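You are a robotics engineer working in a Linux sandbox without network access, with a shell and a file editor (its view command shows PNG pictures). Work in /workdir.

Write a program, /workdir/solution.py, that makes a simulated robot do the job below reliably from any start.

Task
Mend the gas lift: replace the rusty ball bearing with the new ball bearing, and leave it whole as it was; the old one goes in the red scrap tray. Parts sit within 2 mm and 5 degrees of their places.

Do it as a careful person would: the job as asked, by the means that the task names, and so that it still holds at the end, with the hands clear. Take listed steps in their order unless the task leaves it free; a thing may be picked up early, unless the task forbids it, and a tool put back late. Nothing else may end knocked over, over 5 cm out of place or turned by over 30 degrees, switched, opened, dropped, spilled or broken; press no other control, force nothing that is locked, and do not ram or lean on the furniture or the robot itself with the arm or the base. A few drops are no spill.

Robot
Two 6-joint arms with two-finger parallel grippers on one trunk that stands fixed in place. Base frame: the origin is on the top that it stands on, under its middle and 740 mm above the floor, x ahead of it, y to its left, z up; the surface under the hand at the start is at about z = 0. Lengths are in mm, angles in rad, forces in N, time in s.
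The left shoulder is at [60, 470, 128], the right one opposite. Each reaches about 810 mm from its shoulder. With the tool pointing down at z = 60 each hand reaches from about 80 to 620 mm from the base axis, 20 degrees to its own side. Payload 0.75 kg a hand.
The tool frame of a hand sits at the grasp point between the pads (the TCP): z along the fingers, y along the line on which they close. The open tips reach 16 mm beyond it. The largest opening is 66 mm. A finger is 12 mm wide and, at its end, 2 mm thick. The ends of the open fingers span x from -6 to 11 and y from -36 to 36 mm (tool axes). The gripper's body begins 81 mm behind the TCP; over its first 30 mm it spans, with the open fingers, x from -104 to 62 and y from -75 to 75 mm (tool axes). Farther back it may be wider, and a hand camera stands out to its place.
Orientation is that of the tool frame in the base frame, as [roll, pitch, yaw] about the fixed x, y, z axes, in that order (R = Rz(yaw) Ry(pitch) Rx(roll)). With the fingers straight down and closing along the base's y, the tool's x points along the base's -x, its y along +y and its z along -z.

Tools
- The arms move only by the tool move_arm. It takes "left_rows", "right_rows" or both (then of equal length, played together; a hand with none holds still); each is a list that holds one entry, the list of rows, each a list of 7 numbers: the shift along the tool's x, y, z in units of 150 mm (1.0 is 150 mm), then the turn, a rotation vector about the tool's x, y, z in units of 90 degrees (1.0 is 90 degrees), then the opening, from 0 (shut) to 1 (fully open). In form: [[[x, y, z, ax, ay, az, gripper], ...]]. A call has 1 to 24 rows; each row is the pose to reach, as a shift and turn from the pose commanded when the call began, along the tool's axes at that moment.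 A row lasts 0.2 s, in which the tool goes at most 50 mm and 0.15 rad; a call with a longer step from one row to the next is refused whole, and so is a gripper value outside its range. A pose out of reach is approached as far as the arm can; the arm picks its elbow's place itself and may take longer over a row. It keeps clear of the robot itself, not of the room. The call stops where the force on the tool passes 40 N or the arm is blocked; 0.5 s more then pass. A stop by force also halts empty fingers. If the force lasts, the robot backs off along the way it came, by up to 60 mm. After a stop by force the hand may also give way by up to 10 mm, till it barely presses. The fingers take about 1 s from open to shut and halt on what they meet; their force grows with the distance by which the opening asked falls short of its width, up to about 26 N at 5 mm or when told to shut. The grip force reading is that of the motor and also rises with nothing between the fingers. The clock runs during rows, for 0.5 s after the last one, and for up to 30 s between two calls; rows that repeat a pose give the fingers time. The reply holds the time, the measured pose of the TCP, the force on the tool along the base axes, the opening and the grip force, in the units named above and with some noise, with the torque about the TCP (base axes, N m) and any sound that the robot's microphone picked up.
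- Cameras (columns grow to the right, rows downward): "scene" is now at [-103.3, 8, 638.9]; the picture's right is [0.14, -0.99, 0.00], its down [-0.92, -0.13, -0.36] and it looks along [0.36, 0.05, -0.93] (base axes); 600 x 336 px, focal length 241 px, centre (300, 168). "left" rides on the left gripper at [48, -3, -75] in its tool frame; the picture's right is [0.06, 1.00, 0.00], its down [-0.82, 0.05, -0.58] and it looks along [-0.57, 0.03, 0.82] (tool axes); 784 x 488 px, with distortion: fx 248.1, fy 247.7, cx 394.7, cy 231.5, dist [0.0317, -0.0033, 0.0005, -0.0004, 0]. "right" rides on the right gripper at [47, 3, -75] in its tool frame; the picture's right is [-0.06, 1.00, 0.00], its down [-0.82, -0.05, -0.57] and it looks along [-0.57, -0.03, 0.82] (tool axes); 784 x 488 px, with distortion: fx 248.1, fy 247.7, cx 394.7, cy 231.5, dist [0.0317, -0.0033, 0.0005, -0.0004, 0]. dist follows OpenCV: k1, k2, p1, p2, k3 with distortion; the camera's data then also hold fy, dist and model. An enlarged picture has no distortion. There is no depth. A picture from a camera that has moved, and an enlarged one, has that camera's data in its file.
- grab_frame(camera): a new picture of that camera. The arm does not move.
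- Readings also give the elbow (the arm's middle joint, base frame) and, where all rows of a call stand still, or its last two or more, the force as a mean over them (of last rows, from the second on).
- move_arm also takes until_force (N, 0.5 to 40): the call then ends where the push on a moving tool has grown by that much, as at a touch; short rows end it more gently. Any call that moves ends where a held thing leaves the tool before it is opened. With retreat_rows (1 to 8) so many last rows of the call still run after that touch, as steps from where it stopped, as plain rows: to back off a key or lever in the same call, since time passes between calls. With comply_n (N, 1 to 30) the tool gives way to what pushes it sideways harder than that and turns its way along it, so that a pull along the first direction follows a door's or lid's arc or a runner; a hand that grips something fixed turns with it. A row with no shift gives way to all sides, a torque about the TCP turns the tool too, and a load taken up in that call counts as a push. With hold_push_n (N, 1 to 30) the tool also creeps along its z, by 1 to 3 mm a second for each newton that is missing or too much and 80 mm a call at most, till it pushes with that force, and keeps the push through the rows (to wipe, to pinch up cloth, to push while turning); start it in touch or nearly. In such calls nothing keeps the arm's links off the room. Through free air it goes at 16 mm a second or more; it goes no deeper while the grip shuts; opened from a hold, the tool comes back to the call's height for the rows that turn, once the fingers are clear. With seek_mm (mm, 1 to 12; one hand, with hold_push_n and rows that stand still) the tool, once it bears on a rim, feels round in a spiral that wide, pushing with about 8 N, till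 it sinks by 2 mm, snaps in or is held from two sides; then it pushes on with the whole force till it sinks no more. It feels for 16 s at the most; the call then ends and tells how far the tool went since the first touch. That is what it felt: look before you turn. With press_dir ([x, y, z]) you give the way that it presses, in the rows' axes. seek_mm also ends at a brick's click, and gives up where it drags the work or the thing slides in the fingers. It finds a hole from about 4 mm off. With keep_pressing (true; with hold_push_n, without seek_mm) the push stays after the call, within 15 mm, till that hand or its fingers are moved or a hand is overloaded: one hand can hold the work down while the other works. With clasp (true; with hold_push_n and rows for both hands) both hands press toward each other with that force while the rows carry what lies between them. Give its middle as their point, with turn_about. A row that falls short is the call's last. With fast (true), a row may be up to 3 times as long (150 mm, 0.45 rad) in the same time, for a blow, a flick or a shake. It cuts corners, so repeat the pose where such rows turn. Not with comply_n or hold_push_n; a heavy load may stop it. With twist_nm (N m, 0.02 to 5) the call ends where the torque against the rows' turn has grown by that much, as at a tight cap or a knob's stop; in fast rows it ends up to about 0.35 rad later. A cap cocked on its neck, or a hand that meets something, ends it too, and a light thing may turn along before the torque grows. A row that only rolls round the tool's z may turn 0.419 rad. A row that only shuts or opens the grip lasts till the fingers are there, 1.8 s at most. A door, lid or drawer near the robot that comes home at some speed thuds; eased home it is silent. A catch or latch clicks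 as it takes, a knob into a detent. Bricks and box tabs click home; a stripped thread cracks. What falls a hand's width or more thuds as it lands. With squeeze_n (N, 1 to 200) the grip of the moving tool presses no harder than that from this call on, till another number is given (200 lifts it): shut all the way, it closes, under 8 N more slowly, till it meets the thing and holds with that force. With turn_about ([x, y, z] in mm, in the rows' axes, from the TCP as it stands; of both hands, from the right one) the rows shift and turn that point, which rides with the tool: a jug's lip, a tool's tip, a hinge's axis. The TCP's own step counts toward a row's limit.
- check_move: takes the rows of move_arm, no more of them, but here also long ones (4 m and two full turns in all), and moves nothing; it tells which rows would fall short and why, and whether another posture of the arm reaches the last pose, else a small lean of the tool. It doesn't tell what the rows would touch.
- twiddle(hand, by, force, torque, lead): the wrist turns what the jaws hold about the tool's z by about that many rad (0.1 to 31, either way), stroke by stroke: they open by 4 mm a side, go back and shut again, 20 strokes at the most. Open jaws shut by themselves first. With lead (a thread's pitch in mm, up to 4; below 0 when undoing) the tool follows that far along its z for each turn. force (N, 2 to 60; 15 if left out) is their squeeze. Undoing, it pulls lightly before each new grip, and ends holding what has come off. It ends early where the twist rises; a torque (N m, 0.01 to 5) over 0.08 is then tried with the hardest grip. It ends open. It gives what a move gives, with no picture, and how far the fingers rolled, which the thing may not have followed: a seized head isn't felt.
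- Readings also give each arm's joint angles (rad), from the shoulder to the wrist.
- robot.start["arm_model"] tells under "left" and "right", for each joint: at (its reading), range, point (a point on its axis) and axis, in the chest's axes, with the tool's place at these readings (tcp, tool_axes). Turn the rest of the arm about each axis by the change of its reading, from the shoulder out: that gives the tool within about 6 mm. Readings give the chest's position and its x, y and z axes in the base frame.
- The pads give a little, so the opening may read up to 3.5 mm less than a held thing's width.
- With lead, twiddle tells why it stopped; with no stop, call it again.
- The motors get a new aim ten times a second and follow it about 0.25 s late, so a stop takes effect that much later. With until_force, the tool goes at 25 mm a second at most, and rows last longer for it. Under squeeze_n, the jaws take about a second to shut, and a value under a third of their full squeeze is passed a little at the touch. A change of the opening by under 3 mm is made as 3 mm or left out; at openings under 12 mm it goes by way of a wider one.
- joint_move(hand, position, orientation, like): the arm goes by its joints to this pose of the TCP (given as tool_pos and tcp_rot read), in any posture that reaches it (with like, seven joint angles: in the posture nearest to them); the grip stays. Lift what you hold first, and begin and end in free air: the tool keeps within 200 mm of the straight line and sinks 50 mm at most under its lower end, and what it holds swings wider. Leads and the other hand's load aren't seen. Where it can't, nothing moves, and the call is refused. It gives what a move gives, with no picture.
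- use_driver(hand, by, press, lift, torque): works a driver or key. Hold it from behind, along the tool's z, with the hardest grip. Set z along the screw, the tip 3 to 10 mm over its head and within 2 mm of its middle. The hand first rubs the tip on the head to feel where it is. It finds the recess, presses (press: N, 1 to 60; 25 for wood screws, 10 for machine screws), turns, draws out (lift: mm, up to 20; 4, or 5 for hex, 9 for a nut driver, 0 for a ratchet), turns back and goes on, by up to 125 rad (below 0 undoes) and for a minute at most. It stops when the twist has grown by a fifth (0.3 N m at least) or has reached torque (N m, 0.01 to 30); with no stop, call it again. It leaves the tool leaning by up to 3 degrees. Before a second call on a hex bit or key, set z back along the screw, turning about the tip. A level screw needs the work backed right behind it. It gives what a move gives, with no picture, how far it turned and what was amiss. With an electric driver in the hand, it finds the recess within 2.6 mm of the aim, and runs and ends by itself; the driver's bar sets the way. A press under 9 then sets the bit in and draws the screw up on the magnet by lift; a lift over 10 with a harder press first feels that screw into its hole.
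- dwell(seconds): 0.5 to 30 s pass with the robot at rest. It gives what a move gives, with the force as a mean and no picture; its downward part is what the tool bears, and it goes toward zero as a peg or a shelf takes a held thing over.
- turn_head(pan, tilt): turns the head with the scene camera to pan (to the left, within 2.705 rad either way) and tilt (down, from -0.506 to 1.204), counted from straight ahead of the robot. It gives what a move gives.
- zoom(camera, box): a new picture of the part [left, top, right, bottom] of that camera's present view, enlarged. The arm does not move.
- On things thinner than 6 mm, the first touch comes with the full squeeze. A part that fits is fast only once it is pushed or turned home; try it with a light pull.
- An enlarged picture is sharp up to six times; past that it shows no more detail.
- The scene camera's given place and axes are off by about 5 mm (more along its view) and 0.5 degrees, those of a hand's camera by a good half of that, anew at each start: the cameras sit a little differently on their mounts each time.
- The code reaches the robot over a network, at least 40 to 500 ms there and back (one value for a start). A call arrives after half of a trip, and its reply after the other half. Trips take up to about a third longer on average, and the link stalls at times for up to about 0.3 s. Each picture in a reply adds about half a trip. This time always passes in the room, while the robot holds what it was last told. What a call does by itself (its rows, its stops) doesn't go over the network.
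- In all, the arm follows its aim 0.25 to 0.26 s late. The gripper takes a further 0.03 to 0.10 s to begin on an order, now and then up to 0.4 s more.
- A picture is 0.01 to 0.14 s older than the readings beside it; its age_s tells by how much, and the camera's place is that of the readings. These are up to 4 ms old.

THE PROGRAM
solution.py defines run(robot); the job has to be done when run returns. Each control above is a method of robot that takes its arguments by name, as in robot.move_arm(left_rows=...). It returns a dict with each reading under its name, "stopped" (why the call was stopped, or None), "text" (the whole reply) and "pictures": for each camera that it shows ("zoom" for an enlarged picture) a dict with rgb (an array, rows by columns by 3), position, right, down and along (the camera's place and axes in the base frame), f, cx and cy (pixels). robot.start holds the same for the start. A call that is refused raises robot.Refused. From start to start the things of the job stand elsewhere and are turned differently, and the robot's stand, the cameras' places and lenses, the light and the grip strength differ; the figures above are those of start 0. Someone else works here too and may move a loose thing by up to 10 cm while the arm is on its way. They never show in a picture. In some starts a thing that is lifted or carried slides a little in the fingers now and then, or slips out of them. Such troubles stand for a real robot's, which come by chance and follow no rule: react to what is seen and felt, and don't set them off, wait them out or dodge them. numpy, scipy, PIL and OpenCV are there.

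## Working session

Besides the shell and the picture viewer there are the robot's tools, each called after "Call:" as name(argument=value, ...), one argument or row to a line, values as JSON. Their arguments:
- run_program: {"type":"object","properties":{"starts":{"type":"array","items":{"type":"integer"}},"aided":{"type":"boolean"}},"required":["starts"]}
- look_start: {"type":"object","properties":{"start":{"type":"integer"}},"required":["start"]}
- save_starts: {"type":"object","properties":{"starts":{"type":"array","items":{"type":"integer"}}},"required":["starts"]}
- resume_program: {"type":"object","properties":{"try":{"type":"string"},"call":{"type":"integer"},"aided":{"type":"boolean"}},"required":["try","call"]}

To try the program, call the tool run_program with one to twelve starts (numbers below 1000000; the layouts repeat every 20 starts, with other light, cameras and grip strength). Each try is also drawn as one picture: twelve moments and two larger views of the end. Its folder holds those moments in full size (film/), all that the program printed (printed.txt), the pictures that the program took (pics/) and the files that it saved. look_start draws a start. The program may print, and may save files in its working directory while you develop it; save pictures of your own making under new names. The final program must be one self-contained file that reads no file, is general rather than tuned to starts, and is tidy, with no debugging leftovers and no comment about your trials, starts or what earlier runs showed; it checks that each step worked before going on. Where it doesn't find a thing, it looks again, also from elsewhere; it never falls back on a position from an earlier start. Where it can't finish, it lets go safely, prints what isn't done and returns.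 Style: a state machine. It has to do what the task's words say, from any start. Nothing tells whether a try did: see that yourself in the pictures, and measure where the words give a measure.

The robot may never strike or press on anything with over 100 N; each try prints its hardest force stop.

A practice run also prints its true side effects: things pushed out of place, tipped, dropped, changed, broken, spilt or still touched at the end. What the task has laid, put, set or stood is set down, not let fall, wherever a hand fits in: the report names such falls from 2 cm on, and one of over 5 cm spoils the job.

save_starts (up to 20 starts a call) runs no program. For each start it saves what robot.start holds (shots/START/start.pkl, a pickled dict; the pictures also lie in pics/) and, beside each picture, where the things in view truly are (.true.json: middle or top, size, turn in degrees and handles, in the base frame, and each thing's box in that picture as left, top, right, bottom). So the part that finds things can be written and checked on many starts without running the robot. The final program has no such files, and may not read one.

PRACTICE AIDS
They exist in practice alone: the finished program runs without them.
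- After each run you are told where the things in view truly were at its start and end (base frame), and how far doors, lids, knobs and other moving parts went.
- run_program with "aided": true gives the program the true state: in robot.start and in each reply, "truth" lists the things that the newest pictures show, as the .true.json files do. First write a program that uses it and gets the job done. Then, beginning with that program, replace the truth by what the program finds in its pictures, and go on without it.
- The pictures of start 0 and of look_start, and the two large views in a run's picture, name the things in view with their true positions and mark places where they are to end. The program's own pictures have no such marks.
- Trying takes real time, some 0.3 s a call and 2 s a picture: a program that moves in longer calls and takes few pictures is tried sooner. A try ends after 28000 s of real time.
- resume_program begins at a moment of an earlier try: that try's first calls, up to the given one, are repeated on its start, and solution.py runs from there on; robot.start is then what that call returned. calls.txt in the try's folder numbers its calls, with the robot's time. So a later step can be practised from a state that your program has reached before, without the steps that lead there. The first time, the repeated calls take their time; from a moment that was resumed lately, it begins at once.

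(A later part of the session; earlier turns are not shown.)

```bash
cd /workdir && cat src/g_job.py
```

```text
# ---------------------------------------------------------------- the job

GOOD, POOR = 0.6, 0.42            # scores at which a part is clearly, and just, recognised
TILE = np.array([70.0, 130.0])    # half the patch of table that one picture of a search covers
MOST_TROUBLES, MOST_STEPS = 20, 400


class State(Enum):
    SURVEY = auto()
    NEXT = auto()
    APPROACH = auto()
    GRASP = auto()
    LIFT = auto()
    CARRY = auto()
    LINE_UP = auto()
    SET_DOWN = auto()
    INSPECT = auto()
    SEARCH = auto()
    RECOVER = auto()
    FINISH = auto()
    GIVE_UP = auto()
    END = auto()


class Job:
    """The state machine. Each state is a method that returns the next one."""

    def __init__(self, robot):
        self.robot = robot
        self.kit = Kit()
        self.head = Head(robot)
        self.hands = [Hand(robot, name, self.kit) for name in ("right", "left")]
        self.hands[0].other, self.hands[1].other = self.hands[::-1]
        self.planner = Planner(self.kit, self.head, self.hands)
        self.hand = self.hands[0]   # the hand at work
        self.part = None            # the part being dealt with
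        self.move = None            # and what is planned for it
        self.last_place = None      # where it was last known to be
        self.leads = None           # the sites that a search still proposes
        self.surveyed = False       # whether the fixtures' places can be trusted
        self.doubtful = []          # the parts that someone may have moved
        self.rechecked = []         # the parts that were looked at again at the end
        self.troubles = []          # the states that went wrong, and how

    def run(self):
        state, steps = State.SURVEY, 0
        while state is not State.END:
            steps += 1
            if steps > MOST_STEPS or len(self.troubles) > MOST_TROUBLES:
                state = State.GIVE_UP
            try:
                state = getattr(self, state.name.lower())()
            except (Trouble, self.robot.Refused, ValueError, cv2.error) as trouble:
                print(f"Trouble in {state.name}: {trouble}")
                self.troubles.append((state, trouble))
                state = State.END if state is State.GIVE_UP else State.RECOVER

    # ---- states

    def survey(self):
        """Find the fixtures with the head, and calibrate the hands' cameras."""
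        kit, right = self.kit, self.hands[0]
        self.rest()
        missing = list(kit.fixtures)
        for pan, tilt in HEAD_POSES:
            self.head.overview(pan, tilt)
            missing = [fixture for fixture in missing if not self.place_fixture(fixture)]
            if not missing:
                break
        else:
            raise Misplaced(f"the {missing[0].name} is nowhere to be seen")
        if pan:
            self.head.overview(*HEAD_POSES[0])
        if kit.easel is None:
            kit.easel = self.head.find_easel(kit.board)
            right.wall = self.head.find_wall(right.shoulder)
            self.last_place = kit.board.pose.p
            for part in kit.parts:
                part.site = None if part is kit.new else kit.rod_site(part)
        for hand in self.hands:
            hand.offset, hand.offsets = np.zeros(3), {}
            self.calibrate(hand)
        self.surveyed = True
        return State.NEXT

    def next(self):
        """Decide which part to move, with which hand, and where to."""
        if not self.surveyed:
            return State.SURVEY
        lost = [part for part in self.kit.parts if part.site is None]
        if lost:
            self.part = lost[0]
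            return State.SEARCH
        if self.doubtful:
            self.part = self.doubtful.pop()
            return State.INSPECT
        self.part = self.kit.next_part()
        if self.part is None:
            return State.FINISH
        self.move = self.planner.plan(self.part) or self.planner.make_room(self.part)
        if self.move is None:
            raise Trouble(f"there is no way to move the {self.part.name}")
        self.hand, self.part = self.move.hand, self.move.part
        return State.APPROACH

    def approach(self):
        """Hover over the part and make sure that it lies as planned."""
        hand, part, planned = self.hand, self.part, self.part.site
        hand.refer_to(planned.fixture)
        hand.grip = min(2 * part.radius + part.play, FULL_OPENING)
        hand.travel(self.aiming_pose(planned.pose, HOVER))
        site = self.locate(planned, thorough=False)
        if site is None:
            raise Trouble(f"the {part.name} is not where it was")
        part.site = site
        as_planned = site.is_near(planned) and hand.cramped(self.grasp_pose(site.pose), part) < 1
        return State.GRASP if as_planned else State.NEXT

    def grasp(self):
        """Look again from close by, go down round the part and close the fingers."""
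        hand, part, site = self.hand, self.part, self.part.site
        hand.steer(self.aiming_pose(site.pose, 8), tolerance=1.5)
        view = hand.mask(hand.look(site.pose(part.hull(6))))
        turning, sinking = 0.05 if site.lean else 1e-4, 0.5 if site.fixture else 2
        seen, score = part.recognise(view, [site.pose], lattice((4, 4, 0), 0.5),
                                     [turning] * 3 + [1, 1, sinking], self.rod_above(site.pose))
        if score < POOR:
            raise Trouble(f"the {part.name} is no longer there")
        hand.land(self.grasp_pose(seen))
        hand.set_opening(0)
        hold = hand.pose.inverse() * seen
        if abs(hand.opening - part.width(hold) + 1) > 3.5:
            raise Trouble(f"the fingers missed the {part.name}")
        aside = hold(-min(part.depth, part.height) / 2 * UP)[1]   # the fingers have centred it
        hand.held, hand.hold = part, hold.shifted([0, -aside, 0])
        part.site = None
        return State.LIFT

    def lift(self):
        """Raise the part straight up, off the rod if it is on it."""
        hand, part, kit = self.hand, self.part, self.kit
        self.measure_hold()
        start, foot = hand.pose, hand.pose(self.in_tool(part.foot))
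        on_rod = apart(foot, kit.stand.pose.p) < 12 and foot[2] < ROD_TOP + 8
        if on_rod and part is kit.column:
            site = kit.rod_site(part)
            self.slide(site, [z for z in (60, 85, 100) if z > foot[2]], part.middle)
            self.sight(site)
            self.measure_hold()
            if hand.hold.p[2] > TIP_Z - part.depth / 2:   # it has slid down: take it anew
                self.move.target = site
                return State.SET_DOWN
            self.slide(site, [z for z in (100, 112, 124, 136, 150, 170) if z > foot[2]], part.foot)
        else:
            rise = ROD_TOP + 12 - foot[2] if on_rod else 20
            for height in np.linspace(0, rise, int(rise / 15) + 2)[1:]:
                hand.steer(start.shifted(height * UP), tolerance=1.5, tries=2)
        return State.CARRY

    def carry(self):
        site = self.move.target
        if not (site.fixture or self.move.source.on_rod):
            self.planner.taken.append(site.pose(self.part.middle))
        self.hand.refer_to(site.fixture)
        self.hand.travel(self.placing_pose(site, self.planner.threading(self.part, site) + HOVER))
        return State.LINE_UP

    def line_up(self):
        """Bring the part exactly over its site."""
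        part, site = self.part, self.move.target
        self.measure_hold()
        view, aligned = self.sight(site)
        if site.fixture and not aligned:
            raise Misplaced(f"the {site.fixture.name} is not where it was")
        if site.on_rod:
            self.thread(site)
        elif site.fixture is self.kit.tray or view.is_plain(site.pose(part.foot), part.radius + 6):
            self.hand.steer(self.placing_pose(site, 12 if site.fixture else 20), tolerance=2)
        else:
            self.planner.taken.append(site.pose.p)
            self.doubtful = self.kit.loose_near(site.pose.p, 140)
            raise Trouble(f"something lies where the {part.name} was to wait")
        return State.SET_DOWN

    def set_down(self):
        """Lower the part till it bears, and only then let go."""
        hand, part, site = self.hand, self.part, self.move.target
        hand.heard = ""
        self.lower(site)
        if self.is_caught(site):
            hand.feel_for_hole()
            self.lower(site)
        if self.is_caught(site):
            raise Trouble(f"the {part.name} does not go down the rod")
        if site.on_rod and part is self.kit.cap:
            self.snap_on(site)
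        elif site.fixture is self.kit.tray:
            hand.rise(2)   # or the opening fingertips would drag the light tray
        hand.held, part.site, part.fallen = None, site, site.lean > UPRIGHT
        hand.set_opening(2 * part.radius + 12)
        hand.rise(part.depth + 25)
        return State.INSPECT

    def inspect(self):
        """Look at the part from above and note how it lies, or that it is not there."""
        part, thorough = self.part, self.part.fallen or self.leads is not None
        for _ in range(3):
            assumed = part.site
            self.hand = self.viewer(assumed)
            self.hand.refer_to(assumed.fixture)
            self.hand.grip = FULL_OPENING
            self.hand.travel(self.planner.viewing_pose(self.hand, part, assumed))
            self.last_place, part.site = assumed.pose.p, self.locate(assumed, thorough)
            if part.site is None:
                return State.NEXT
            if part.site.is_near(assumed):
                break
        self.leads = None
        return State.NEXT

    def search(self):
        """Propose the next site where the lost part may be."""
        self.leads = self.leads or self.find_leads(self.last_place)
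        self.part.site = next(self.leads, None)
        if self.part.site is None:
            self.leads = None
            raise Trouble(f"the {self.part.name} is nowhere to be seen")
        return State.INSPECT

    def recover(self):
        """Get clear after a trouble, and find out how things stand."""
        hand, part = self.hand, self.part
        state, trouble = self.troubles[-1]
        if (state in (State.SURVEY, State.NEXT, State.SEARCH)
                and [state for state, _ in self.troubles[-3:]] == [state] * 3):
            return State.GIVE_UP
        self.surveyed &= not isinstance(trouble, Misplaced)
        if isinstance(trouble, Dropped):
            hand.held, part.fallen, self.last_place = None, True, hand.pose.p
            self.robot.dwell(seconds=2)
        if hand.held:
            sites = [site for sites in self.planner.parking(hand, part) for site in sites
                     if self.surveyed or not site.fixture]
            self.move.target = self.planner.site_for(hand, part, hand.hold, sites)
            return State.LIFT if self.move.target else State.GIVE_UP
        if not hand.resting:
            hand.set_opening(hand.grip or 2 * part.radius + part.play)
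            hand.rise(max(30, 150 - hand.pose.p[2]))
        if self.surveyed and state is State.INSPECT and not part.site.on_rod:
            part.site = None
        return State.INSPECT if self.surveyed and part and part.site else State.NEXT

    def finish(self):
        """Take the hands away, and see that the old bearing and the cap are still in place."""
        self.rest()
        for part in (self.kit.rusty, self.kit.cap):
            view = self.head.look(part.site.pose(part.hull(25)))
            _, score = part.recognise(view, [part.site.pose], lattice((15, 15, 0), 1),
                                      [1e-4] * 3 + [2] * 3)
            if score < POOR and part not in self.rechecked:
                self.part = part
                self.rechecked.append(part)
                return State.INSPECT
        print("Done: the new bearing is in, the gas lift is whole, the rusty one is in the tray.")
        return State.END

    def give_up(self):
        """Say what is not done, set down what is held, and take the hand away."""
        hand, kit = self.hand, self.kit
        missing = [part.name for part in kit.wanted if part not in kit.stack() or part.fallen]
        if kit.easel is None:
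            print("Not done: the gas lift has not been touched.")
        elif missing:
            print("Not done: not in place on the gas lift: " + ", ".join(missing) + ".")
        if not kit.is_scrapped():
            print("Not done: the rusty bearing is not in the scrap tray.")
        if hand.held:
            hand.play([hand.aim.shifted(-hand.aim.p[2] * UP)], pace=5, until_force=10)
            hand.held = None
        if not hand.resting:
            hand.set_opening(FULL_OPENING)
            hand.rise(max(30, 150 - hand.pose.p[2]))
            self.rest()
        return State.END

    # ---- moving

    def rest(self):
        for hand in self.hands:
            hand.rest()

    def viewer(self, site):
        """The hand at work if it can look down on a site, else the nearest."""
        if not site.on_rod and tilt_of(self.hand.over(site.pose.p + 80 * UP)) < PLAIN_TILTS[1]:
            return self.hand
        return self.planner.nearest_first(site.pose.p)[0]

    def in_tool(self, point):
        """A point of the held part, in the tool frame."""
        return self.hand.hold(point)

    def grasp_pose(self, pose):
        """The tool's pose for taking the part from a pose."""
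        planned = self.move.source.pose
        return Pose(swing(planned.axis, pose.axis), pose.p) * self.move.tool.shifted(-planned.p)

    def aiming_pose(self, pose, gap):
        """The grasp's pose with the tips a gap above the part, drawn back to see all of it."""
        hand, part, tool = self.hand, self.part, self.grasp_pose(pose)
        tips = tool(finger(1, 0)[1:4])[:, 2].min()
        tool = tool.shifted((pose(part.hull())[:, 2].max() + gap - tips) * UP)
        back = part.height * norm(pose.axis[:2]) * np.sin(tilt_of(tool))
        if back < 20:
            return tool
        return hand.eased(hand.cleared(tool.shifted(-back * unit(tool.axis * [1, 1, 0])), 15))

    def placing_pose(self, site, gap):
        return self.planner.placing_pose(self.hand, self.hand.hold, site).shifted(gap * UP)

    def slide(self, site, heights, point):
        """Take the part's foot through these heights, keeping a point of it on the rod's axis."""
        for height in heights:
            self.hand.steer(self.placing_pose(site, height - self.part.seat), self.in_tool(point),
                            tries=3)

    def thread(self, site):
        """Centre the part just over the tip of the rod; guide the column over the washers too."""
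        hand, part = self.hand, self.part
        self.slide(site, [ROD_TOP + 5], part.foot)
        if not self.measure_hold():
            raise Trouble(f"the {part.name} does not show in the fingers")
        self.sight(site)
        hand.steer(self.placing_pose(site, ROD_TOP + 3 - part.seat), self.in_tool(part.foot))
        if part is self.kit.column:
            self.slide(site, [141, 128], part.foot)
            self.slide(site, [108, 87, 67], part.middle)
            self.sight(site)
            self.slide(site, [62], np.zeros(3))

    def gap(self, site):
        """How far the held part is above a site."""
        return self.hand.pose(self.hand.hold.p)[2] - site.pose.p[2]

    def is_caught(self, site):
        """Whether the held part, lowered, stays well above its seat on the rod."""
        return site.on_rod and self.gap(site) > (9 if self.part is self.kit.cap else 4)

    def lower(self, site):
        """Lower the part till it bears."""
        point, gap = self.in_tool(self.part.middle), self.gap(site)
        for force in (6, 9, 12, 12):
            if site.fixture and gap < 1.2:
                break
            beyond = 10 if site.fixture else 20
            met = self.hand.press(self.placing_pose(site, -beyond), point, force)
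            gap, before = self.gap(site), gap
            # The joints' friction can end a press just after its start.
            confirmed = before - gap < 1 and force > 6
            if met and not site.on_rod and (confirmed or (before - gap > 6 and not site.fixture)):
                break

    def snap_on(self, site):
        """Push the cap till it is heard to snap, or seen to be home after a hard push."""
        hand = self.hand
        for force in (26, 34):
            if "snap" in hand.heard:
                break
            hand.press(self.placing_pose(site, -22), self.in_tool(self.part.foot), force)
        if "snap" not in hand.heard and not (self.measure_hold() and self.gap(site) < 1):
            raise Trouble("the cap does not snap on")

    # ---- looking

    def calibrate(self, hand):
        """Let a hand's camera find its fingertips, against another background if need be."""
        for heading in (0.5, -0.5, 1.0):
            if hand.calibrated or hand.calibrate():
                return
            hand.travel(hand.over(hand.shoulder + REST, heading))
        raise Misplaced(f"the {hand.name} camera does not make out its fingertips")

    def place_fixture(self, fixture):
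        """Find a fixture with the head; what lies on it has moved with it."""
        pose = self.head.find_fixture(fixture)
        if pose is None:
            return False
        for part in self.kit.parts:
            if part.site and part.site.fixture is fixture:
                part.site.pose = pose * fixture.pose.inverse() * part.site.pose
        fixture.pose = pose
        return True

    def sight(self, site):
        """Align the hand with a site's fixture; returns a close picture, and whether it worked."""
        hand, kit, fixture = self.hand, self.kit, site.fixture
        share, aligned = 0, False
        if fixture:
            wide = hand.mask(hand.look(fixture.pose(fixture.corners(30))))
            if fixture in hand.offsets:
                pose, share = fit([wide], fixture.shape, fixture.pose,
                                  [0.02, 0.02, 0.04, 10, 10, 5], [30, 20, 10, 4, 2])
            if share < 0.7:
                guesses = [fixture.pose.shifted(shift) for shift in lattice((30, 30, 0), 15)]
                pose, share = best_fit([wide], fixture.shape, guesses, [0.07] * 3 + [20] * 3,
                                       [25, 15, 8, 4, 2])
            aligned = share > 0.6 and norm((pose.p - fixture.pose.p) * [1, 1, 2]) < 45
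            if aligned:
                hand.align(fixture, pose, [wide])
        detail = site.pose(self.part.hull(6 if site.on_rod else 28))
        if site.on_rod:
            rings = [hoop(kit.stack()[-1].radius + 6, z) for z in (120, ROD_TOP + 8)]
            detail = np.vstack([fixture.pose(np.vstack(rings)), detail[detail[:, 2] > 120]])
        close = hand.mask(hand.look(detail))
        if site.on_rod and aligned:
            pose, _ = fit([wide, close], kit.stand_shape, fixture.pose, [0.006] * 3 + [2] * 3,
                          [2, 1.2, 0.8, 0.5])
            hand.align(fixture, pose, [close])
        return close, aligned

    def rod_above(self, pose):
        """How far the rod stands out of the part in this pose."""
        return (ROD_TOP - pose.p[2]) * (apart(pose.p, self.kit.stand.pose.p) < 5)

    def locate(self, site, thorough):
        """Look for the part at a site, or near it; returns where it truly is, or None."""
        part, kit = self.part, self.kit
        view, aligned = self.sight(site)
        if site.on_rod and not aligned:
            raise Misplaced("the stand is not where it was")
        step, score = part.radius / 12, 0
        if not thorough:
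            turning = 0.1 if site.lean else 1e-4
            shifts = lattice((12, 12, 4 if aligned else 8), (step / 1.5, step / 1.5, 4))
            pose, score = part.recognise(view, [site.pose],
                                         lattice((1.5, 1.5, 3), 0.5) if site.on_rod else shifts,
                                         [turning] * 3 + [1, 1, 2], self.rod_above(site.pose))
        if score < GOOD:
            middle, doubt = site.pose(part.middle), 0.15 if site.lean > 1 else 0.05
            found = self.along_rod(view) if site.on_rod else self.near(view, middle, 26)
            pose, score = found if score < POOR or found[1] > score + doubt else (pose, score)
        if score < POOR:
            return None
        if site.on_rod:
            seated = kit.rod_site(part)
            if abs(pose.p[2] - seated.pose.p[2]) < 3 and angle_between(pose.axis, UP) < UPRIGHT:
                return seated
            part.fallen = True
            return Site(pose, kit.stand, on_rod=True)
        pose = pose if part.is_ring else part.right_way_round(view, pose, site.pose.axis)
        found = kit.loose_site(part, pose, exact=aligned and part.is_ring)
        if not aligned:
            self.hand.offset = self.hand.offset + (found.pose.p[2] - pose.p[2]) * UP
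        return found

    def along_rod(self, view):
        """Recognise the part anywhere between its seat and the tip of the rod."""
        part = self.part
        half = (ROD_TOP - part.seat) / 2
        pose = self.kit.rod_site(part, part.seat + half).pose
        axes = [UP] + [axis for lean in (0.15, 0.3) * part.is_ring
                       for axis in hoop(np.sin(lean), np.cos(lean), 8)]
        return part.recognise(view, [Pose(swing(UP, axis), pose.p) for axis in axes],
                              lattice((3, 3, half + 4), (0.75, 0.75, 1.5)), [1e-4] * 3 + [1, 1, 2])

    def near(self, view, point, span):
        """Recognise the part lying in any way within a span of a point."""
        part, point = self.part, point * [1, 1, 0]
        floors = self.kit.ground(point + lattice((span, span, 0), 4), 0, part)
        top = floors[floors < 25].max(initial=0)
        step = part.radius / 9
        poses = [part.resting(axis, point + top / 2 * UP) for axis in part.axes()]
        return part.recognise(view, poses, lattice((span, span, top / 2 + 4), (step, step, 6)),
                              [1e-4] * 3 + [2, 2, 4])

    def measure_hold(self):
        """Measure how the part lies in the fingers; False if it does not show."""
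        hand, part = self.hand, self.part
        rod = self.rod_above(hand.pose * hand.hold)
        view = hand.mask(hand.look((hand.pose * hand.hold)(part.hull(8))), held=False)
        view.pose = hand.pose.inverse() * view.pose
        spread = [0.02, 0.04, 0.01, 1, 1, 1]
        hold, score = part.recognise(view, [hand.hold], lattice((3, 1, 4), 0.5), spread, rod)
        if score < GOOD:
            pad = Pose(p=[PAD_X, 0, TIP_Z - part.depth / 2])
            poses = [pad * Pose(turn([0, angle, 0])) * pad.inverse() * hand.hold
                     for angle in (0, -0.15, 0.15, -0.3, 0.3, -0.45, 0.45)]
            found = part.recognise(view, poses, lattice((8, 1, 10), 1), spread, rod)
            hold, score = found if found[1] > score + 0.05 else (hold, score)
        if score > POOR:
            hand.hold = hold
        return score > POOR

    def find_leads(self, place):
        """Sites where the lost part may be: on the rod, in the head's view, in the hands' view."""
        part, kit = self.part, self.kit
        on_tip = kit.rod_site(part, ROD_TOP)
        by_the_rod = apart(place, on_tip.pose.p) < 60
        if by_the_rod:
            yield on_tip
        if by_the_rod and part.is_ring:
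            view = self.hand.mask(self.hand.look(kit.stand.pose(kit.stand.corners())))
            yield from self.leads_in(view, kit.stand.pose(hoop(48, 0, 6)), 24)
        tiles = TABLE + lattice((*4 * TILE, 0), (*2 * TILE, 1))
        half = TILE + max(2 * part.radius, part.height / 2)
        for by_hand, tile in product((False, True), tiles[np.argsort(apart(tiles, place))]):
            view = self.view_of(tile, half, by_hand)
            if view is not None:
                spots = part.spots(view, tile, half)
                spots = spots[(kit.ground(spots, 0) < 25) & self.planner.is_open(spots)]
                yield from self.leads_in(view, spots[:3], part.height / 3 + 8)
        if not by_the_rod and part.fallen:
            yield on_tip

    def leads_in(self, view, spots, span):
        """Sites, the likeliest first, where the part shows within a span of these spots."""
        part, kit = self.part, self.kit
        found = [self.near(view, spot, span) for spot in spots]
        for pose, score in sorted(found, key=lambda result: -result[1]):
            site = kit.loose_site(part, pose)
            propped = kit.ground(site.pose.p, part.radius + 12, part) > 0
            if score > POOR and (propped or site.lean < 0.6 or not part.is_ring):
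                yield site

    def view_of(self, middle, half, by_hand):
        """A picture of a patch of the table; None if the hand cannot get over it."""
        corners = middle + lattice((*half, 0), (*half, 1))
        if not by_hand:
            self.rest()
            return self.head.look(corners)
        hand = self.planner.nearest_first(middle)[0]
        point = middle + 230 * UP - 50 * unit((middle - hand.shoulder) * [1, 1, 0])
        point[:2] *= max(1, (TRUNK + 20) / norm(point[:2]))
        pose = hand.cleared(hand.over(point), 40)
        if point[0] < 0 or not hand.reaches([pose]):
            return None
        self.hand, hand.grip = hand, FULL_OPENING
        hand.travel(pose)
        return hand.mask(hand.look(corners))


def run(robot):
    Job(robot).run()
```

```bash
cd /workdir && cat src/f_plan.py; cat dev/tip.py
```

```text
# ---------------------------------------------------------------- planning a move

HOVER = 45.0                         # the gap under the hand, or under its load, for a first look
PLAIN_TILTS = np.radians([-12, 34])  # of the tool, at which its camera sees a fixture well
ALL_TILTS = np.radians([-42, 72])
MOST_SITES = 40                      # of one kind that are considered
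MOST_CHECKS = 5                      # of the robot's reach, for one way of holding a part
GRASP_TILTS = np.radians(np.arange(-40, 51, 5))
HEADINGS = np.radians(np.arange(-165, 166, 15))


def tilt_of(pose):
    """By how much a tool's fingers are swung the way that its camera looks."""
    return np.arctan2(-pose.R[2, 0], -pose.R[2, 2])


def wrapped(angle):
    return (angle + np.pi) % (2 * np.pi) - np.pi


@dataclass
class Move:
    hand: Hand
    part: Part
    source: Site
    tool: Pose     # takes the part from the source
    target: Site


class Planner:
    """Chooses grasps, and sites to put parts on, that are clear and within reach."""

    def __init__(self, kit, head, hands):
        self.kit, self.head, self.hands = kit, head, hands
        self.taken = []   # places that are not free, or were tried for an awkward part

    def nearest_first(self, point):
        return sorted(self.hands, key=lambda hand: norm(point - hand.shoulder))

    def takers(self, part):
        """The hands that may take a part, the nearest first."""
        return self.nearest_first(part.site.pose.p)[:1 if part.site.on_rod else 2]

    def finisher(self, part):
        """The hand that puts a part where it finally belongs."""
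        return self.nearest_first(self.kit.home(part).pose.p)[0]

    def is_open(self, points):
        """Whether points of the table lie clear of the trunk, the arms' pedestals and the wall."""
        clear = [(apart(points, hand.shoulder) > 150) & (points[:, 1] > hand.wall + 25)
                 & (apart(points, hand.shoulder - [150, 0, 0]) > 110) for hand in self.hands]
        return np.all([norm(points) > 70, *clear], 0)

    def plan(self, part):
        """The Move for a part: to where it belongs, else to a better place to wait; or None."""
        source, goal, finisher = part.site, self.kit.goal(part), self.finisher(part)
        reach = apart(source.pose.p, finisher.shoulder)

        def is_better(hand, site):
            return (source.on_rod or part.fallen or (hand is finisher and not site.fixture)
                    or apart(site.pose.p, finisher.shoulder) < reach - 20)

        direct = goal and finisher in self.takers(part)
        return direct and self.first_move(finisher, part, [[goal]]) or self.park(part, is_better)

    def make_room(self, part):
        """For a part that cannot be moved: a Move that clears its side or the board; or None."""
        kit, source = self.kit, part.site
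        via_board = self.takers(part)[0] is not self.finisher(part)
        for other in sorted(kit.parts, key=lambda other: -other.height):
            site, berth = other.site, 40 + 1.6 * other.height
            movable = not site.on_rod or (other is kit.column and not source.on_rod)
            hinders = (apart(site.pose.p, source.pose.p) < berth
                       or (via_board and site.fixture is kit.board))
            if other is not part and movable and hinders:
                move = self.park(kit.stack()[-1] if site.on_rod else other, lambda _, free: (
                    not free.fixture and apart(free.pose.p, source.pose.p) > berth + 20))
                if move:
                    part.fallen |= not source.on_rod
                    return move
        return None

    def park(self, part, suits):
        """The Move to a site where a part can wait and that suits(hand, site); or None."""
        for hand in self.takers(part):
            move = self.first_move(hand, part, [[site for site in sites if suits(hand, site)]
                                                for sites in self.parking(hand, part)])
            if move:
                return move
        return None

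    def first_move(self, hand, part, lists):
        """The Move to a site in the first of these lists that a hand can manage; or None."""
        for sites, tools in zip(lists, tee(self.grasps(hand, part), len(lists))):
            for tool in tools if sites else []:
                site = self.site_for(hand, part, tool.inverse() * part.site.pose, sites)
                if site:
                    return Move(hand, part, part.site, tool, site)
        return None

    def grasps(self, hand, part):
        """A clear pose of the tool for each way of holding a part, the most natural first."""
        site = part.site
        depth = part.depth if site.on_rod else min(part.depth, part.height)
        tries = Counter()
        for _, heading, tilt, roll, way, anchor in sorted(self.ways(hand, part, depth)):
            R = turn(roll * site.pose.axis) @ hand.facing(site.pose.p, tilt, heading)
            pad = [PAD_X + part.is_ring * np.clip(7 * np.sin(tilt), -2, 3), 0, TIP_Z - depth / 2]
            tool = Pose(R, site.pose(-anchor * UP) - R @ pad)
            hover = tool.shifted(max(self.threading(part, site) + 12, HOVER + depth) * UP)
            if tries[tilt, way] >= MOST_CHECKS or not all(map(hand.spans, (hover, tool))):
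                continue
            rise = max(hand.cramped(tool, part), 0)
            if rise < 1.2 + depth / 4:
                tries[tilt, way] += 1
                if hand.reaches([hover, tool]):
                    tries[tilt, way] = MOST_CHECKS
                    yield tool.shifted(rise * UP)

    @staticmethod
    def ways(hand, part, depth):
        """Ways to take a part: a cost, the tool's heading, tilt and roll about the part's axis,
        the further tilt that would stand the part up, and how far below its top the pads come.
        """
        site, axis = part.site, part.site.pose.axis
        along = bearing(axis) - bearing(site.pose.p - hand.shoulder)
        anchor = part.height * (0.38 if axis[2] > -0.5 else 0.62)
        anchor = anchor if site.lean > UPRIGHT else depth / 2
        lying = abs(axis[2]) < 0.5
        if norm(axis[:2]) < 1e-3:
            ways = [(heading, 0, site.lean / 2, anchor) for heading in HEADINGS]
        else:
            most = 3 if part.is_ring else int(lying)
            ways = [(wrapped(along + (side < 0) * np.pi), roll, side * site.lean, anchor)
                    for side in (1, -1) for roll in 0.35 * np.arange(-most, most + 1)]
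        if lying and part.height < 2 * part.radius:   # by its ends, which leaves it lying
            ways += [(wrapped(along + side * np.pi / 2), 0, 0, part.height / 2) for side in (1, -1)]
        return [(max(1.3 * abs(tilt), abs(tilt + righting)) + 0.3 * abs(heading) + 5 * abs(roll)
                 - 0.01 * tilt, heading, tilt, roll, righting, anchor)
                for (heading, roll, righting, anchor), tilt in product(ways, GRASP_TILTS)
                if abs(heading) < 2.9]

    def parking(self, hand, part):
        """Lists of free sites where a part can wait, on the board and on the table.

        The last three are for a toppled part: the hand, turned sideways, stands it up,
        or it puts the part in the open so that the next grasp can.
        """
        kit = self.kit
        points = kit.board.pose(lattice((65, 65, 0), 5) + kit.board.floor * UP)
        room = sum(kit.ground(points, part.radius + gap, part) <= kit.board.floor + 3
                   for gap in (18, 22, 26, 30))
        free = (room > 0) & (kit.ground(points, part.radius + 80, part) < 100)
        free &= (norm(points) > 125) & self.untaken(points) & (part is not kit.column)
        reach = np.maximum(*(norm(points - one.shoulder) for one in (hand, self.finisher(part))))
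        on_board = points[free][np.argsort((reach - 20 * room)[free])]

        most = 440 if hand is self.finisher(part) else 580
        points = hand.shoulder * [1, 1, 0] + lattice((most, most, 0), 20)
        reach = apart(points, hand.shoulder)
        points = points[(reach > 210) & (reach < most + 10)]
        points = points[(norm(points) > 150) & (points[:, 0] > 0)]
        points = points[(kit.ground(points, part.radius + 45, part) == 0) & self.untaken(points)]
        points = points[(kit.board.distance(points) > part.height + 5) & self.head.bare(points, 40)]
        points = points[np.argsort(norm(points - kit.home(part).pose.p))]
        roomy = points[(kit.ground(points, 205, part) < 60) & (not part.is_ring)]
        turned = list(product(roomy[:MOST_SITES], (np.pi / 2, -np.pi / 2, 0)))
        return ([Site(part.resting(UP, point), kit.board) for point in on_board[:MOST_SITES]],
                [Site(part.resting(UP, point)) for point in points],
                [Site(part.resting(UP, point), heading=heading) for point, heading in turned],
                [Site(part.resting(side * hand.facing(point)[:, 1], point), heading=heading)
                 for side, (point, heading) in product((1, -1), turned)],
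                [Site(part.resting(-UP, point)) for point in roomy[:MOST_SITES]])

    def untaken(self, points):
        return np.all([apart(points, place) > 50 for place in self.taken], 0)

    def placing_pose(self, hand, hold, site):
        """The tool's pose that puts a part, held so, on a site."""
        R = hand.facing(site.pose.p, heading=site.heading)
        R = swing(R @ hold.axis, site.pose.axis) @ R
        return Pose(R, site.pose.p - R @ hold.p)

    def site_for(self, hand, part, hold, sites):
        """The first of these sites on which a hand can put a part, held so; or None."""
        checks = 0
        for site in sites:
            tool = self.placing_pose(hand, hold, site)
            low, high = PLAIN_TILTS if site.fixture else ALL_TILTS
            hover = tool.shifted((self.threading(part, site) + HOVER) * UP)
            askew = angle_between(tool.R[:, 1], hand.facing(site.pose.p, 0, site.heading)[:, 1])
            if (low < tilt_of(tool) < high and askew < 0.5 and checks < MOST_CHECKS
                    and hand.spans(hover) and hand.spans(tool) and hand.cramped(tool, part) < 4):
                if hand.reaches([hover, tool]):
                    return site
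                checks += 1
        return None

    @staticmethod
    def threading(part, site):
        """How far a part slides down the rod to a site."""
        return ROD_TOP - part.seat if site.on_rod else 0

    def viewing_pose(self, hand, part, site):
        """A pose from which a hand has a free view of a part, and of one end of a lying one."""
        top = np.r_[site.pose(part.middle)[:2], site.pose(part.hull())[:, 2].max()]
        lying = not part.is_ring and abs(site.pose.axis[2]) < 0.8
        poses = []
        for heading in sorted(HEADINGS, key=abs):
            forward = -hand.facing(top, 0, heading)[:, 0]
            if lying and not 0.75 < abs(forward @ unit(site.pose.axis * [1, 1, 0])) < 0.92:
                continue
            point = top + (HOVER + TIP_Z) * UP - lying * (part.height / 2 + 45) * forward
            point[:2] *= max(1, (TRUNK - 15) / norm(point[:2]))
            pose = hand.cleared(hand.eased(Pose(hand.facing(top, lying / 2, heading), point)), 15)
            ray = np.linspace(top + 25 * UP, pose(hand.mount.p), 12)
            free = (self.kit.ground(ray, part.radius, part) < ray[:, 2]).all()
            if site.on_rod or (free and hand.spans(pose)):
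                return pose
            poses += [pose] * int(hand.spans(pose))
        if not poses:
            raise Trouble(f"the {hand.name} hand cannot look where the {part.name} may be")
        return poses[0]




def _scenario():
    carry=Job.carry; nxt=Job.next; st={}; ways=Planner.ways
    def c(self):
        if self.part is self.kit.column and 'done' not in st:
            st['done']=1; h=self.hand; site=self.move.target
            seed=int(abs(self.robot.start['right_tool_pos'][1])*10)+SEED
            rng=np.random.default_rng(seed); st['force']=rng.random()<FORCE
            base=self.placing_pose(site,45); h.travel(self.placing_pose(site,90))
            for _ in range(50):
                a=rng.uniform(0,6.28); R=turn(1.05*np.array([np.cos(a),np.sin(a),0])); foot=base(self.in_tool(self.part.foot))
                goal=Pose(R@base.R,foot+R@(base.p-foot))
                if h.spans(goal) and h.cramped(goal,self.part)<-5 and h.reaches([goal]): break
            h.play([goal],pace=20); print('INJECT',a,st['force'],h.pose.p)
            held,h.held=h.held,None; h.set_opening(66); self.robot.dwell(seconds=2); h.rise(60); h.held=held
            raise Dropped('injected')
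        return carry(self)
    def w(hand,part,depth):
        out=ways(hand,part,depth)
        if st.get('force') and part.site.lean>1: out=[(o[0]-2*(o[2]>0.8 and o[4]<0),*o[1:]) for o in out]
        return out
    def n(self):
        if st.get('done') and all(p.site and not p.fallen for p in self.kit.parts): print('RECOVERED'); return State.END
        return nxt(self)
    Job.carry=c; Job.next=n; Planner.ways=staticmethod(w)
SEED,FORCE=1,0.5
```

```bash
cd /workdir && cat src/d_hand.py
```

```text
# ---------------------------------------------------------------- the hands

FULL_OPENING = 66.0
TIP_Z, TIP_X = 15.4, (-0.9, 9.2)   # the fingertip's edge in the tool frame
PAD_X = 3.5                        # the middle of a pad
WRIST, ARM_REACH = 200.0, 572.0    # tool to wrist, and shoulder to wrist with some to spare
LINK, CROOK = 302.0, 0.2           # the arm's links, and the angle by which its elbow sticks out
REST = np.array([240.0, 0, 180])   # where a hand waits, from its shoulder
TRUNK = 140.0                      # the distance from the base axis that a travelling tool keeps
BODY = lattice((83, 75, 15), (20.75, 18.75, 15)) + [-21, 0, -96]   # points of the gripper's body

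# For each joint: how far friction holds it back, and how exactly it comes to rest. The arm's
# weight adds to the shoulder's friction, and makes it droop, with each mm of the tool's reach.
STICTION = np.radians([0.28, 0.0, 0.48, 0.1, 0.14, 0.2])
SCATTER = np.radians([0.13, 0.13, 0.13, 0.13, 0.13, 0.2])
RUB = np.radians([0, 0.0017, 0, 0, 0, 0])
DROOP = np.radians([0, 0.0034, 0, 0, 0, 0])


class Trouble(Exception):
    """A step did not work."""


class Dropped(Trouble):
    """The part has left the fingers."""


class Misplaced(Trouble):
    """A fixture is not where it was."""


def finger(side, opening):
    """Corners of a finger in the tool frame: five along its outline, then its root."""
    corners = np.array([[11.8, 9.2, 0.4], [TIP_X[1], 1.6, TIP_Z], [TIP_X[1], 0, TIP_Z],
                        [TIP_X[0], 0, TIP_Z], [-10, 2.5, -9.6],
                        [-19, 5, -35], [19, 30, -35], [19, 0, -35]])
    corners[:, 1] = side * (corners[:, 1] + opening / 2)
    return corners


def carrier(side, opening):
    """Corners of the block that carries a finger, in the tool frame."""
    return lattice((22, 26, 18), (22, 26, 18)) + [0, side * (opening / 2 + 30), -58]


def finger_shape(opening):
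    edges = []
    for side in (-1, 1):
        corners = finger(side, opening)
        for k in (0, 2, 3):
            inward = corners[5:].mean(0) - corners[k] if k != 2 else [0, side, 0]
            edges.append(segment(corners[k], corners[k + 1], inward, DARK, 10, slack=0.2))
    return np.vstack(edges)


def gripper(opening):
    """Points all over the fingers, the gripper's body and the wrist, in the tool frame."""
    profile = np.array([[-81, -25, 25, 42], [-35, -19, 19, 30], [0.4, -6.4, 11.8, 9.2],
                        [TIP_Z, *TIP_X, 1.6]])
    points = []
    for z in TIP_Z - np.array([0, 3, 7, 12, 18, 26, 36, 50, 70]):
        low, high, thickness = (np.interp(z, profile[:, 0], column) for column in profile.T[1:])
        points += [[x, side * (opening / 2 + y), z] for x in np.linspace(low, high, 4)
                   for y in (0, thickness) for side in (-1, 1)]
    return np.vstack([points, BODY, *(hoop(45, z) for z in (-140, -180, -220))])


class Hand:
    """One arm with its gripper and camera.

    The arm's readings are a little wrong. Its camera measures by how much, against the
    fixture at hand: a lean of the tool and an offset. pose and aim have both put right.
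    """

    def __init__(self, robot, name, kit):
        self.robot, self.name, self.kit = robot, name, kit
        self.other = None               # the other hand, which rests while this one works
        self.resting = True
        self.model = robot.start["arm_model"][name]
        self.shoulder = np.add(robot.start["chest position"], self.model["point"][1])
        self.wall = -np.inf             # the y of the wall behind the elbow
        self.bend = np.eye(3)           # the lean, in the frame of the wrist before its roll
        self.offset = np.zeros(3)
        self.offsets = {}               # by fixture
        self.read(robot.start)
        self.command = self.reading
        self.guessed = False            # whether the command is only guessed, as after a stop
        self.sag = np.zeros(6)          # how far each joint trails, friction and droop aside
        self.grip = FULL_OPENING        # the opening last commanded
        self.heard = ""                 # the replies to its moves, with their sounds
        self.lens = View(robot.start["pictures"][name])
        self.mount = self.reading.inverse() * self.lens.pose
        self.mount_error = np.zeros(3)
        self.white = np.zeros(3, np.float32)
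        self.calibrated = False
        self.held, self.hold = None, None   # the part in the fingers, and its pose in the tool

    def read(self, reply):
        rotation = Rotation.from_euler("xyz", reply[self.name + "_tcp_rot"]).as_matrix()
        self.reading = Pose(rotation, reply[self.name + "_tool_pos"])
        self.angles = np.array(reply[self.name + "_joint angles"])
        self.opening = reply[self.name + "_opening"]
        self.roll = turn(self.angles[-1] * UP)

    @property
    def lean(self):
        return Pose(self.roll.T @ self.bend @ self.roll)

    @property
    def pose(self):
        return (self.reading * self.lean).shifted(self.offset)

    @property
    def aim(self):
        return (self.command * self.lean).shifted(self.offset)

    def uncorrected(self, pose):
        return pose.shifted(-self.offset) * self.lean.inverse()

    # ---- seeing

    def look(self, points):
        """An enlarged picture of these points."""
        self.lens.pose = self.pose * self.mount.shifted(self.mount_error)
        box = self.lens.box_round(points, self.lens.size[1] / 6)
        picture = self.robot.zoom(camera=self.name, box=box)["pictures"]["zoom"]
        self.reading = camera_pose(picture) * self.mount.inverse()
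        return View(picture, self.pose * self.mount.shifted(self.mount_error), self.white)

    def mask(self, view, held=True):
        """Hide what the fingers, and the part in them, cover."""
        for side in (-1, 1):
            view.hide(self.pose(finger(side, self.opening)))
            view.hide(self.pose(carrier(side, self.opening)))
        if held and self.held:
            view.hide((self.pose * self.hold)(self.held.hull()), 6)
        return view

    def calibrate(self):
        """Find the camera's true place from the fingertips, and its colour cast."""
        tips = np.vstack([finger(side, self.opening + 10)[:5] for side in (-1, 1)])
        view = self.look(self.pose(tips))
        guesses = [self.pose * Pose(p=shift) for shift in lattice((0, 5, 5), 5)]
        seen, share = best_fit([view], lambda eye: finger_shape(self.opening), guesses,
                               [1e-4] * 3 + [5] * 3, [8, 4, 2, 1])
        if share < 0.75:
            return False
        self.mount_error -= self.pose.inverse()(seen.p)
        background = view.log[self.mask(view).hidden == 0]
        grey = background[np.argsort(norm(chroma(background + self.white)))[:len(background) // 2]]
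        self.white += np.median(grey - grey[:, 1:2], 0)
        self.calibrated = True
        return True

    def refer_to(self, fixture):
        self.offset = self.offsets.get(fixture, self.offset)

    def align(self, fixture, seen, views):
        """Correct the lean and the offset so that a fixture shows where it stands."""
        correction = fixture.pose * seen.inverse()
        true = correction * self.pose
        self.bend = self.roll @ turn(turn_of(self.reading.R.T @ true.R)) @ self.roll.T
        self.offset = self.offsets[fixture] = true.p - self.reading.p
        for view in views:
            view.pose = correction * view.pose

    # ---- reach and room

    def facing(self, point, tilt=0.0, heading=0.0):
        """The tool pointing down, its camera looking away from the shoulder; or turned from that.

        heading turns it about the vertical, and tilt swings the fingers the way it looks.
        """
        return (turn(UP * (bearing(point - self.shoulder) + heading)) @ turn([0, -tilt, 0])
                @ np.diag([-1.0, 1.0, -1.0]))

    def spans(self, pose):
        """Whether the arm can take a pose: the wrist bent and ahead, and all off the wall."""
        wrist = pose(-WRIST * UP) - self.shoulder
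        if norm(wrist) > ARM_REACH or wrist[0] < -170:
            return False
        outward = unit(wrist * [1, 1, 0])
        slope, fold = np.arctan2(wrist[2], wrist @ outward), np.arccos(norm(wrist) / (2 * LINK))
        elbow = self.shoulder + LINK * np.cos(slope + fold + CROOK) * outward
        under_forearm = np.sin(slope - fold) * outward - np.cos(slope - fold) * UP
        forearm = np.cos(slope - fold) * outward + np.sin(slope - fold) * UP
        rightmost = min(elbow[1] - abs(outward) @ [62, 10, 0], pose(BODY)[:, 1].min())
        return (rightmost > self.wall + 15 and pose.axis @ under_forearm > 0.2
                and angle_between(pose.axis, forearm) < self.model["range"][5][1])

    def eased(self, pose):
        """The pose, tilted to or from the shoulder as little as the arm needs."""
        across = np.cross(unit((pose.p - self.shoulder) * [1, 1, 0]), UP)
        tilted = (Pose(turn(tilt * across) @ pose.R, pose.p)
                  for tilt in sorted(np.arange(-12, 18) * 0.05, key=abs))
        return next(filter(self.spans, tilted), pose)

    def over(self, point, heading=0.0, tilt=0.0):
        return self.eased(Pose(self.facing(point, tilt, heading), point))

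    def unwound(self, pose):
        """The pose to pass through on the way to or from one that twists the wrist far."""
        plain = self.over(pose.p)
        return plain if norm(pose.way_to(plain)[3:]) > 1.3 else pose

    def reaches(self, poses):
        if not all(self.spans(pose) for pose in poses):
            return False
        self.other.rest()
        rows = self.rows(map(self.uncorrected, [self.unwound(poses[0]), *poses]))
        return "fall short" not in self.robot.check_move(**rows)["text"]

    def cramped(self, pose, part):
        """How far the gripper has to rise from a pose in which it is open round a part."""
        points = gripper(min(2 * part.radius + part.play, FULL_OPENING))
        back, points = TIP_Z - points[:, 2], pose(points)
        ground = self.kit.ground(points, 1.5 + 0.1 * back, part)
        return (ground + 0.8 + 0.07 * back - points[:, 2]).max()

    def cleared(self, pose, margin, floor=0.0):
        """The pose, moved off the wall and raised well above a floor and all within a margin."""
        points = gripper(max(self.opening, self.grip))
        if self.held:
            points = np.vstack([points, self.hold(self.held.hull())])
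        pose = pose.shifted([0, max(self.wall + 25 - pose(points)[:, 1].min(), 0), 0])
        points = pose(points)
        rise = (np.maximum(self.kit.ground(points, margin), floor) + 22 - points[:, 2]).max()
        return pose.shifted(max(rise, 0) * UP)

    def jacobian(self):
        """The tool's shift and turn for a small turn of each joint."""
        chain, axes, pivots = Pose(), [], []
        for axis, pivot, angle in zip(np.array(self.model["axis"]), self.model["point"],
                                      self.angles - self.model["at"]):
            if axis.any():
                axes.append(chain.R @ axis)
                pivots.append(chain(pivot))
                chain = chain * Pose(turn(angle * axis), pivot - turn(angle * axis) @ pivot)
        return np.c_[np.cross(axes, chain(self.model["tcp"]) - pivots), axes].T

    # ---- moving

    def rows(self, commands):
        steps = [self.command.inverse() * command for command in commands]
        rows = [[*step.p / 150, *turn_of(step.R) / (np.pi / 2), self.grip / FULL_OPENING]
                for step in steps]
        return {self.name + "_rows": [np.array(rows).tolist()]}

    def play(self, poses, pace=30.0, **options):
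        """Command the tool through these poses, at pace mm a row; True unless it stopped."""
        path = between([self.command, *map(self.uncorrected, poses)], pace, 0.12)
        return all(self.send(path[first:first + 24], options) for first in range(0, len(path), 24))

    def send(self, commands, options):
        before = self.angles
        reply = self.robot.move_arm(**self.rows(commands), **options)
        self.read(reply)
        self.heard += reply["text"]
        stopped = reply["stopped"] or ""
        self.guessed |= bool(stopped)
        if "line" in stopped:
            nearest = min(commands, key=lambda pose: norm(pose.p - self.reading.p))
            self.command = Pose(nearest.R, [*nearest.p[:2], self.reading.p[2] + 2])
        elif stopped:
            self.command = self.reading
        else:
            self.command = commands[-1]
            self.learn_sag((self.angles - before)[np.any(self.model["axis"], 1)])
        if self.held and ("left the tool" in stopped
                          or self.opening < self.held.width(self.hold) - 6):
            raise Dropped(f"the {self.held.name} slipped out of the fingers")
        return not stopped

    def learn_sag(self, turned):
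        jacobian, weigh = self.jacobian(), np.diag([1, 1, 1, WRIST, WRIST, WRIST])
        way = self.reading.way_to(self.command)
        lag = np.linalg.lstsq(weigh @ jacobian, weigh @ way, rcond=0.03)[0] - DROOP * jacobian[2]
        stiction = STICTION + RUB * abs(jacobian[2])
        slid = self.sag + 0.6 * (lag - stiction * np.sign(turned) - self.sag)
        self.sag = np.clip(np.where(abs(turned) > SCATTER, slid, self.sag),
                           lag - stiction - SCATTER, lag + stiction + SCATTER)

    def set_opening(self, opening):
        self.grip = min(opening, FULL_OPENING)
        for _ in range(3):
            before = self.opening
            self.play([self.aim])
            if abs(self.opening - self.grip) < 2 or (self.grip == 0 and self.opening < before - 2):
                return

    def go_by_joints(self, command, like):
        """Take an absolute command, in the posture nearest to these joint angles."""
        orientation = Rotation.from_matrix(command.R).as_euler("xyz")
        self.read(self.robot.joint_move(hand=self.name, position=command.p.tolist(),
                                        orientation=orientation.tolist(), like=list(like)))
        self.command, self.guessed = command, False

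    def rest(self):
        if not self.resting:
            self.grip = FULL_OPENING
            self.travel(self.over(self.shoulder + REST))
            self.resting = True

    def travel(self, goal):
        """Go to a pose through free air: up, over all that stands in the way, and down."""
        self.other.rest()
        self.resting, start = False, self.aim
        if norm(start.way_to(goal)[3:]) < 0.3 and apart(goal.p, start.p) < 12:
            route = [Pose(start.R, [*start.p[:2], max(start.p[2], goal.p[2])])]
        else:
            route = self.route(start, goal)
        if not self.play(route + [goal], pace=35):
            raise Trouble(f"the {self.name} arm was stopped on its way")
        if norm(goal.p - self.pose.p) > 35:
            self.command = self.reading
            self.rise(max(REST[2] + self.shoulder[2] - self.pose.p[2], 0))
            self.go_by_joints(self.over(self.shoulder + REST), self.model["at"])
            raise Trouble(f"the {self.name} arm fell short")
        if self.guessed:
            self.go_by_joints(self.command, self.angles.tolist())

    def route(self, start, goal):
        stations = [start, self.unwound(start), self.unwound(goal), goal]
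        route = [start] + between(stations, 25, 0.2, least=0)
        route = skirting(skirting(route, self.shoulder, REST[0]), np.zeros(3), TRUNK)
        loose = self.kit.column.height * (self.held is not self.kit.column)   # it may be anywhere
        route = [self.cleared(self.eased(self.cleared(pose, 40, loose)), 40) for pose in route]
        heights, steps = np.array([pose.p[2] for pose in route]), np.arange(len(route))
        return [Pose(pose.R, [*pose.p[:2], (heights - 25 * abs(steps - k)).max()])
                for k, pose in enumerate(route)]

    def commands(self, goal, point):
        """Two commands for a straight move: one takes up the joints' friction, one arrives.

        A joint that moves comes to rest a little at random, so only those joints move that
        bring the given point of the tool nearer. None if no joint does.
        """
        pose, jacobian = self.pose, self.jacobian()
        lever = np.eye(6)
        lever[:3, 3:] = np.cross(pose.R @ point, np.eye(3))
        weigh = np.diag([1, 1, 0.6, 65, 65, 20]) @ lever
        way = pose.way_to(goal)
        options = []
        for chosen in product((0, 1), repeat=6):
            effect = weigh @ jacobian * chosen
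            turns = np.linalg.lstsq(effect, weigh @ way, rcond=1e-6)[0] * chosen
            cost = norm(weigh @ way - effect @ turns) ** 2 + ((effect * SCATTER) ** 2).sum()
            options.append((cost + (15 * turns[3]) ** 2, turns))   # spare the forearm's roll
        turns = min(options, key=lambda option: option[0])[1]
        if not turns.any():
            return None
        sag = self.sag + DROOP * jacobian[2]
        friction = (STICTION + RUB * abs(jacobian[2])) * np.sign(turns)
        return (pose.moved(jacobian @ (sag + 0.7 * friction)),
                goal.moved(jacobian @ (sag + friction + turns) - way))

    def steer(self, goal, point=np.zeros(3), tolerance=0.6, tries=8, pace=15):
        """Bring a point of the tool, and its orientation, exactly to a pose near by."""
        idle = 0
        for _ in range(tries):
            before = self.pose
            miss = goal(point) - before(point)
            tilt = norm(before.way_to(goal)[3:5])
            there = max(norm(miss[:2]), 0.7 * abs(miss[2]), 50 * tilt) < tolerance
            commands = None if there else self.commands(goal, point)
            if commands is None:
                return
            free = self.play(commands, pace)
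            idle += norm(miss) > 4 and norm(self.pose(point) - before(point)) < 1.5
            if idle > 1 or not free:
                raise Trouble(f"the {self.name} hand met something")

    def land(self, goal):
        """Go down to a pose, or nearly so where the floor is higher than it seemed."""
        sag = self.sag
        try:
            self.steer(goal.shifted(3 * UP), tolerance=0.8)
            self.steer(goal, tolerance=0.8, tries=2)
        except Trouble:
            if norm(goal.p - self.pose.p) > 10:
                raise
            self.sag = sag
            self.rise(1.5)

    def rise(self, height):
        self.steer(self.pose.shifted(height * UP), tries=1)

    def press(self, goal, point, force):
        """Move down towards a pose till the tool meets this force; True if it did."""
        if self.guessed:
            end = self.aim.shifted((goal.p[2] - self.pose.p[2] - 5) * UP)
        else:
            ready, end = self.commands(goal, point) or (self.aim, goal)
            self.play([ready])
        return not self.play([end], pace=4, until_force=force)

    def feel_for_hole(self):
        """Push down lightly and feel round in a spiral till the held part sinks."""
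        self.play([self.aim] * 2, hold_push_n=8, seek_mm=5, press_dir=(-self.command.R[2]).tolist())
        self.command, self.guessed = self.reading, True
```

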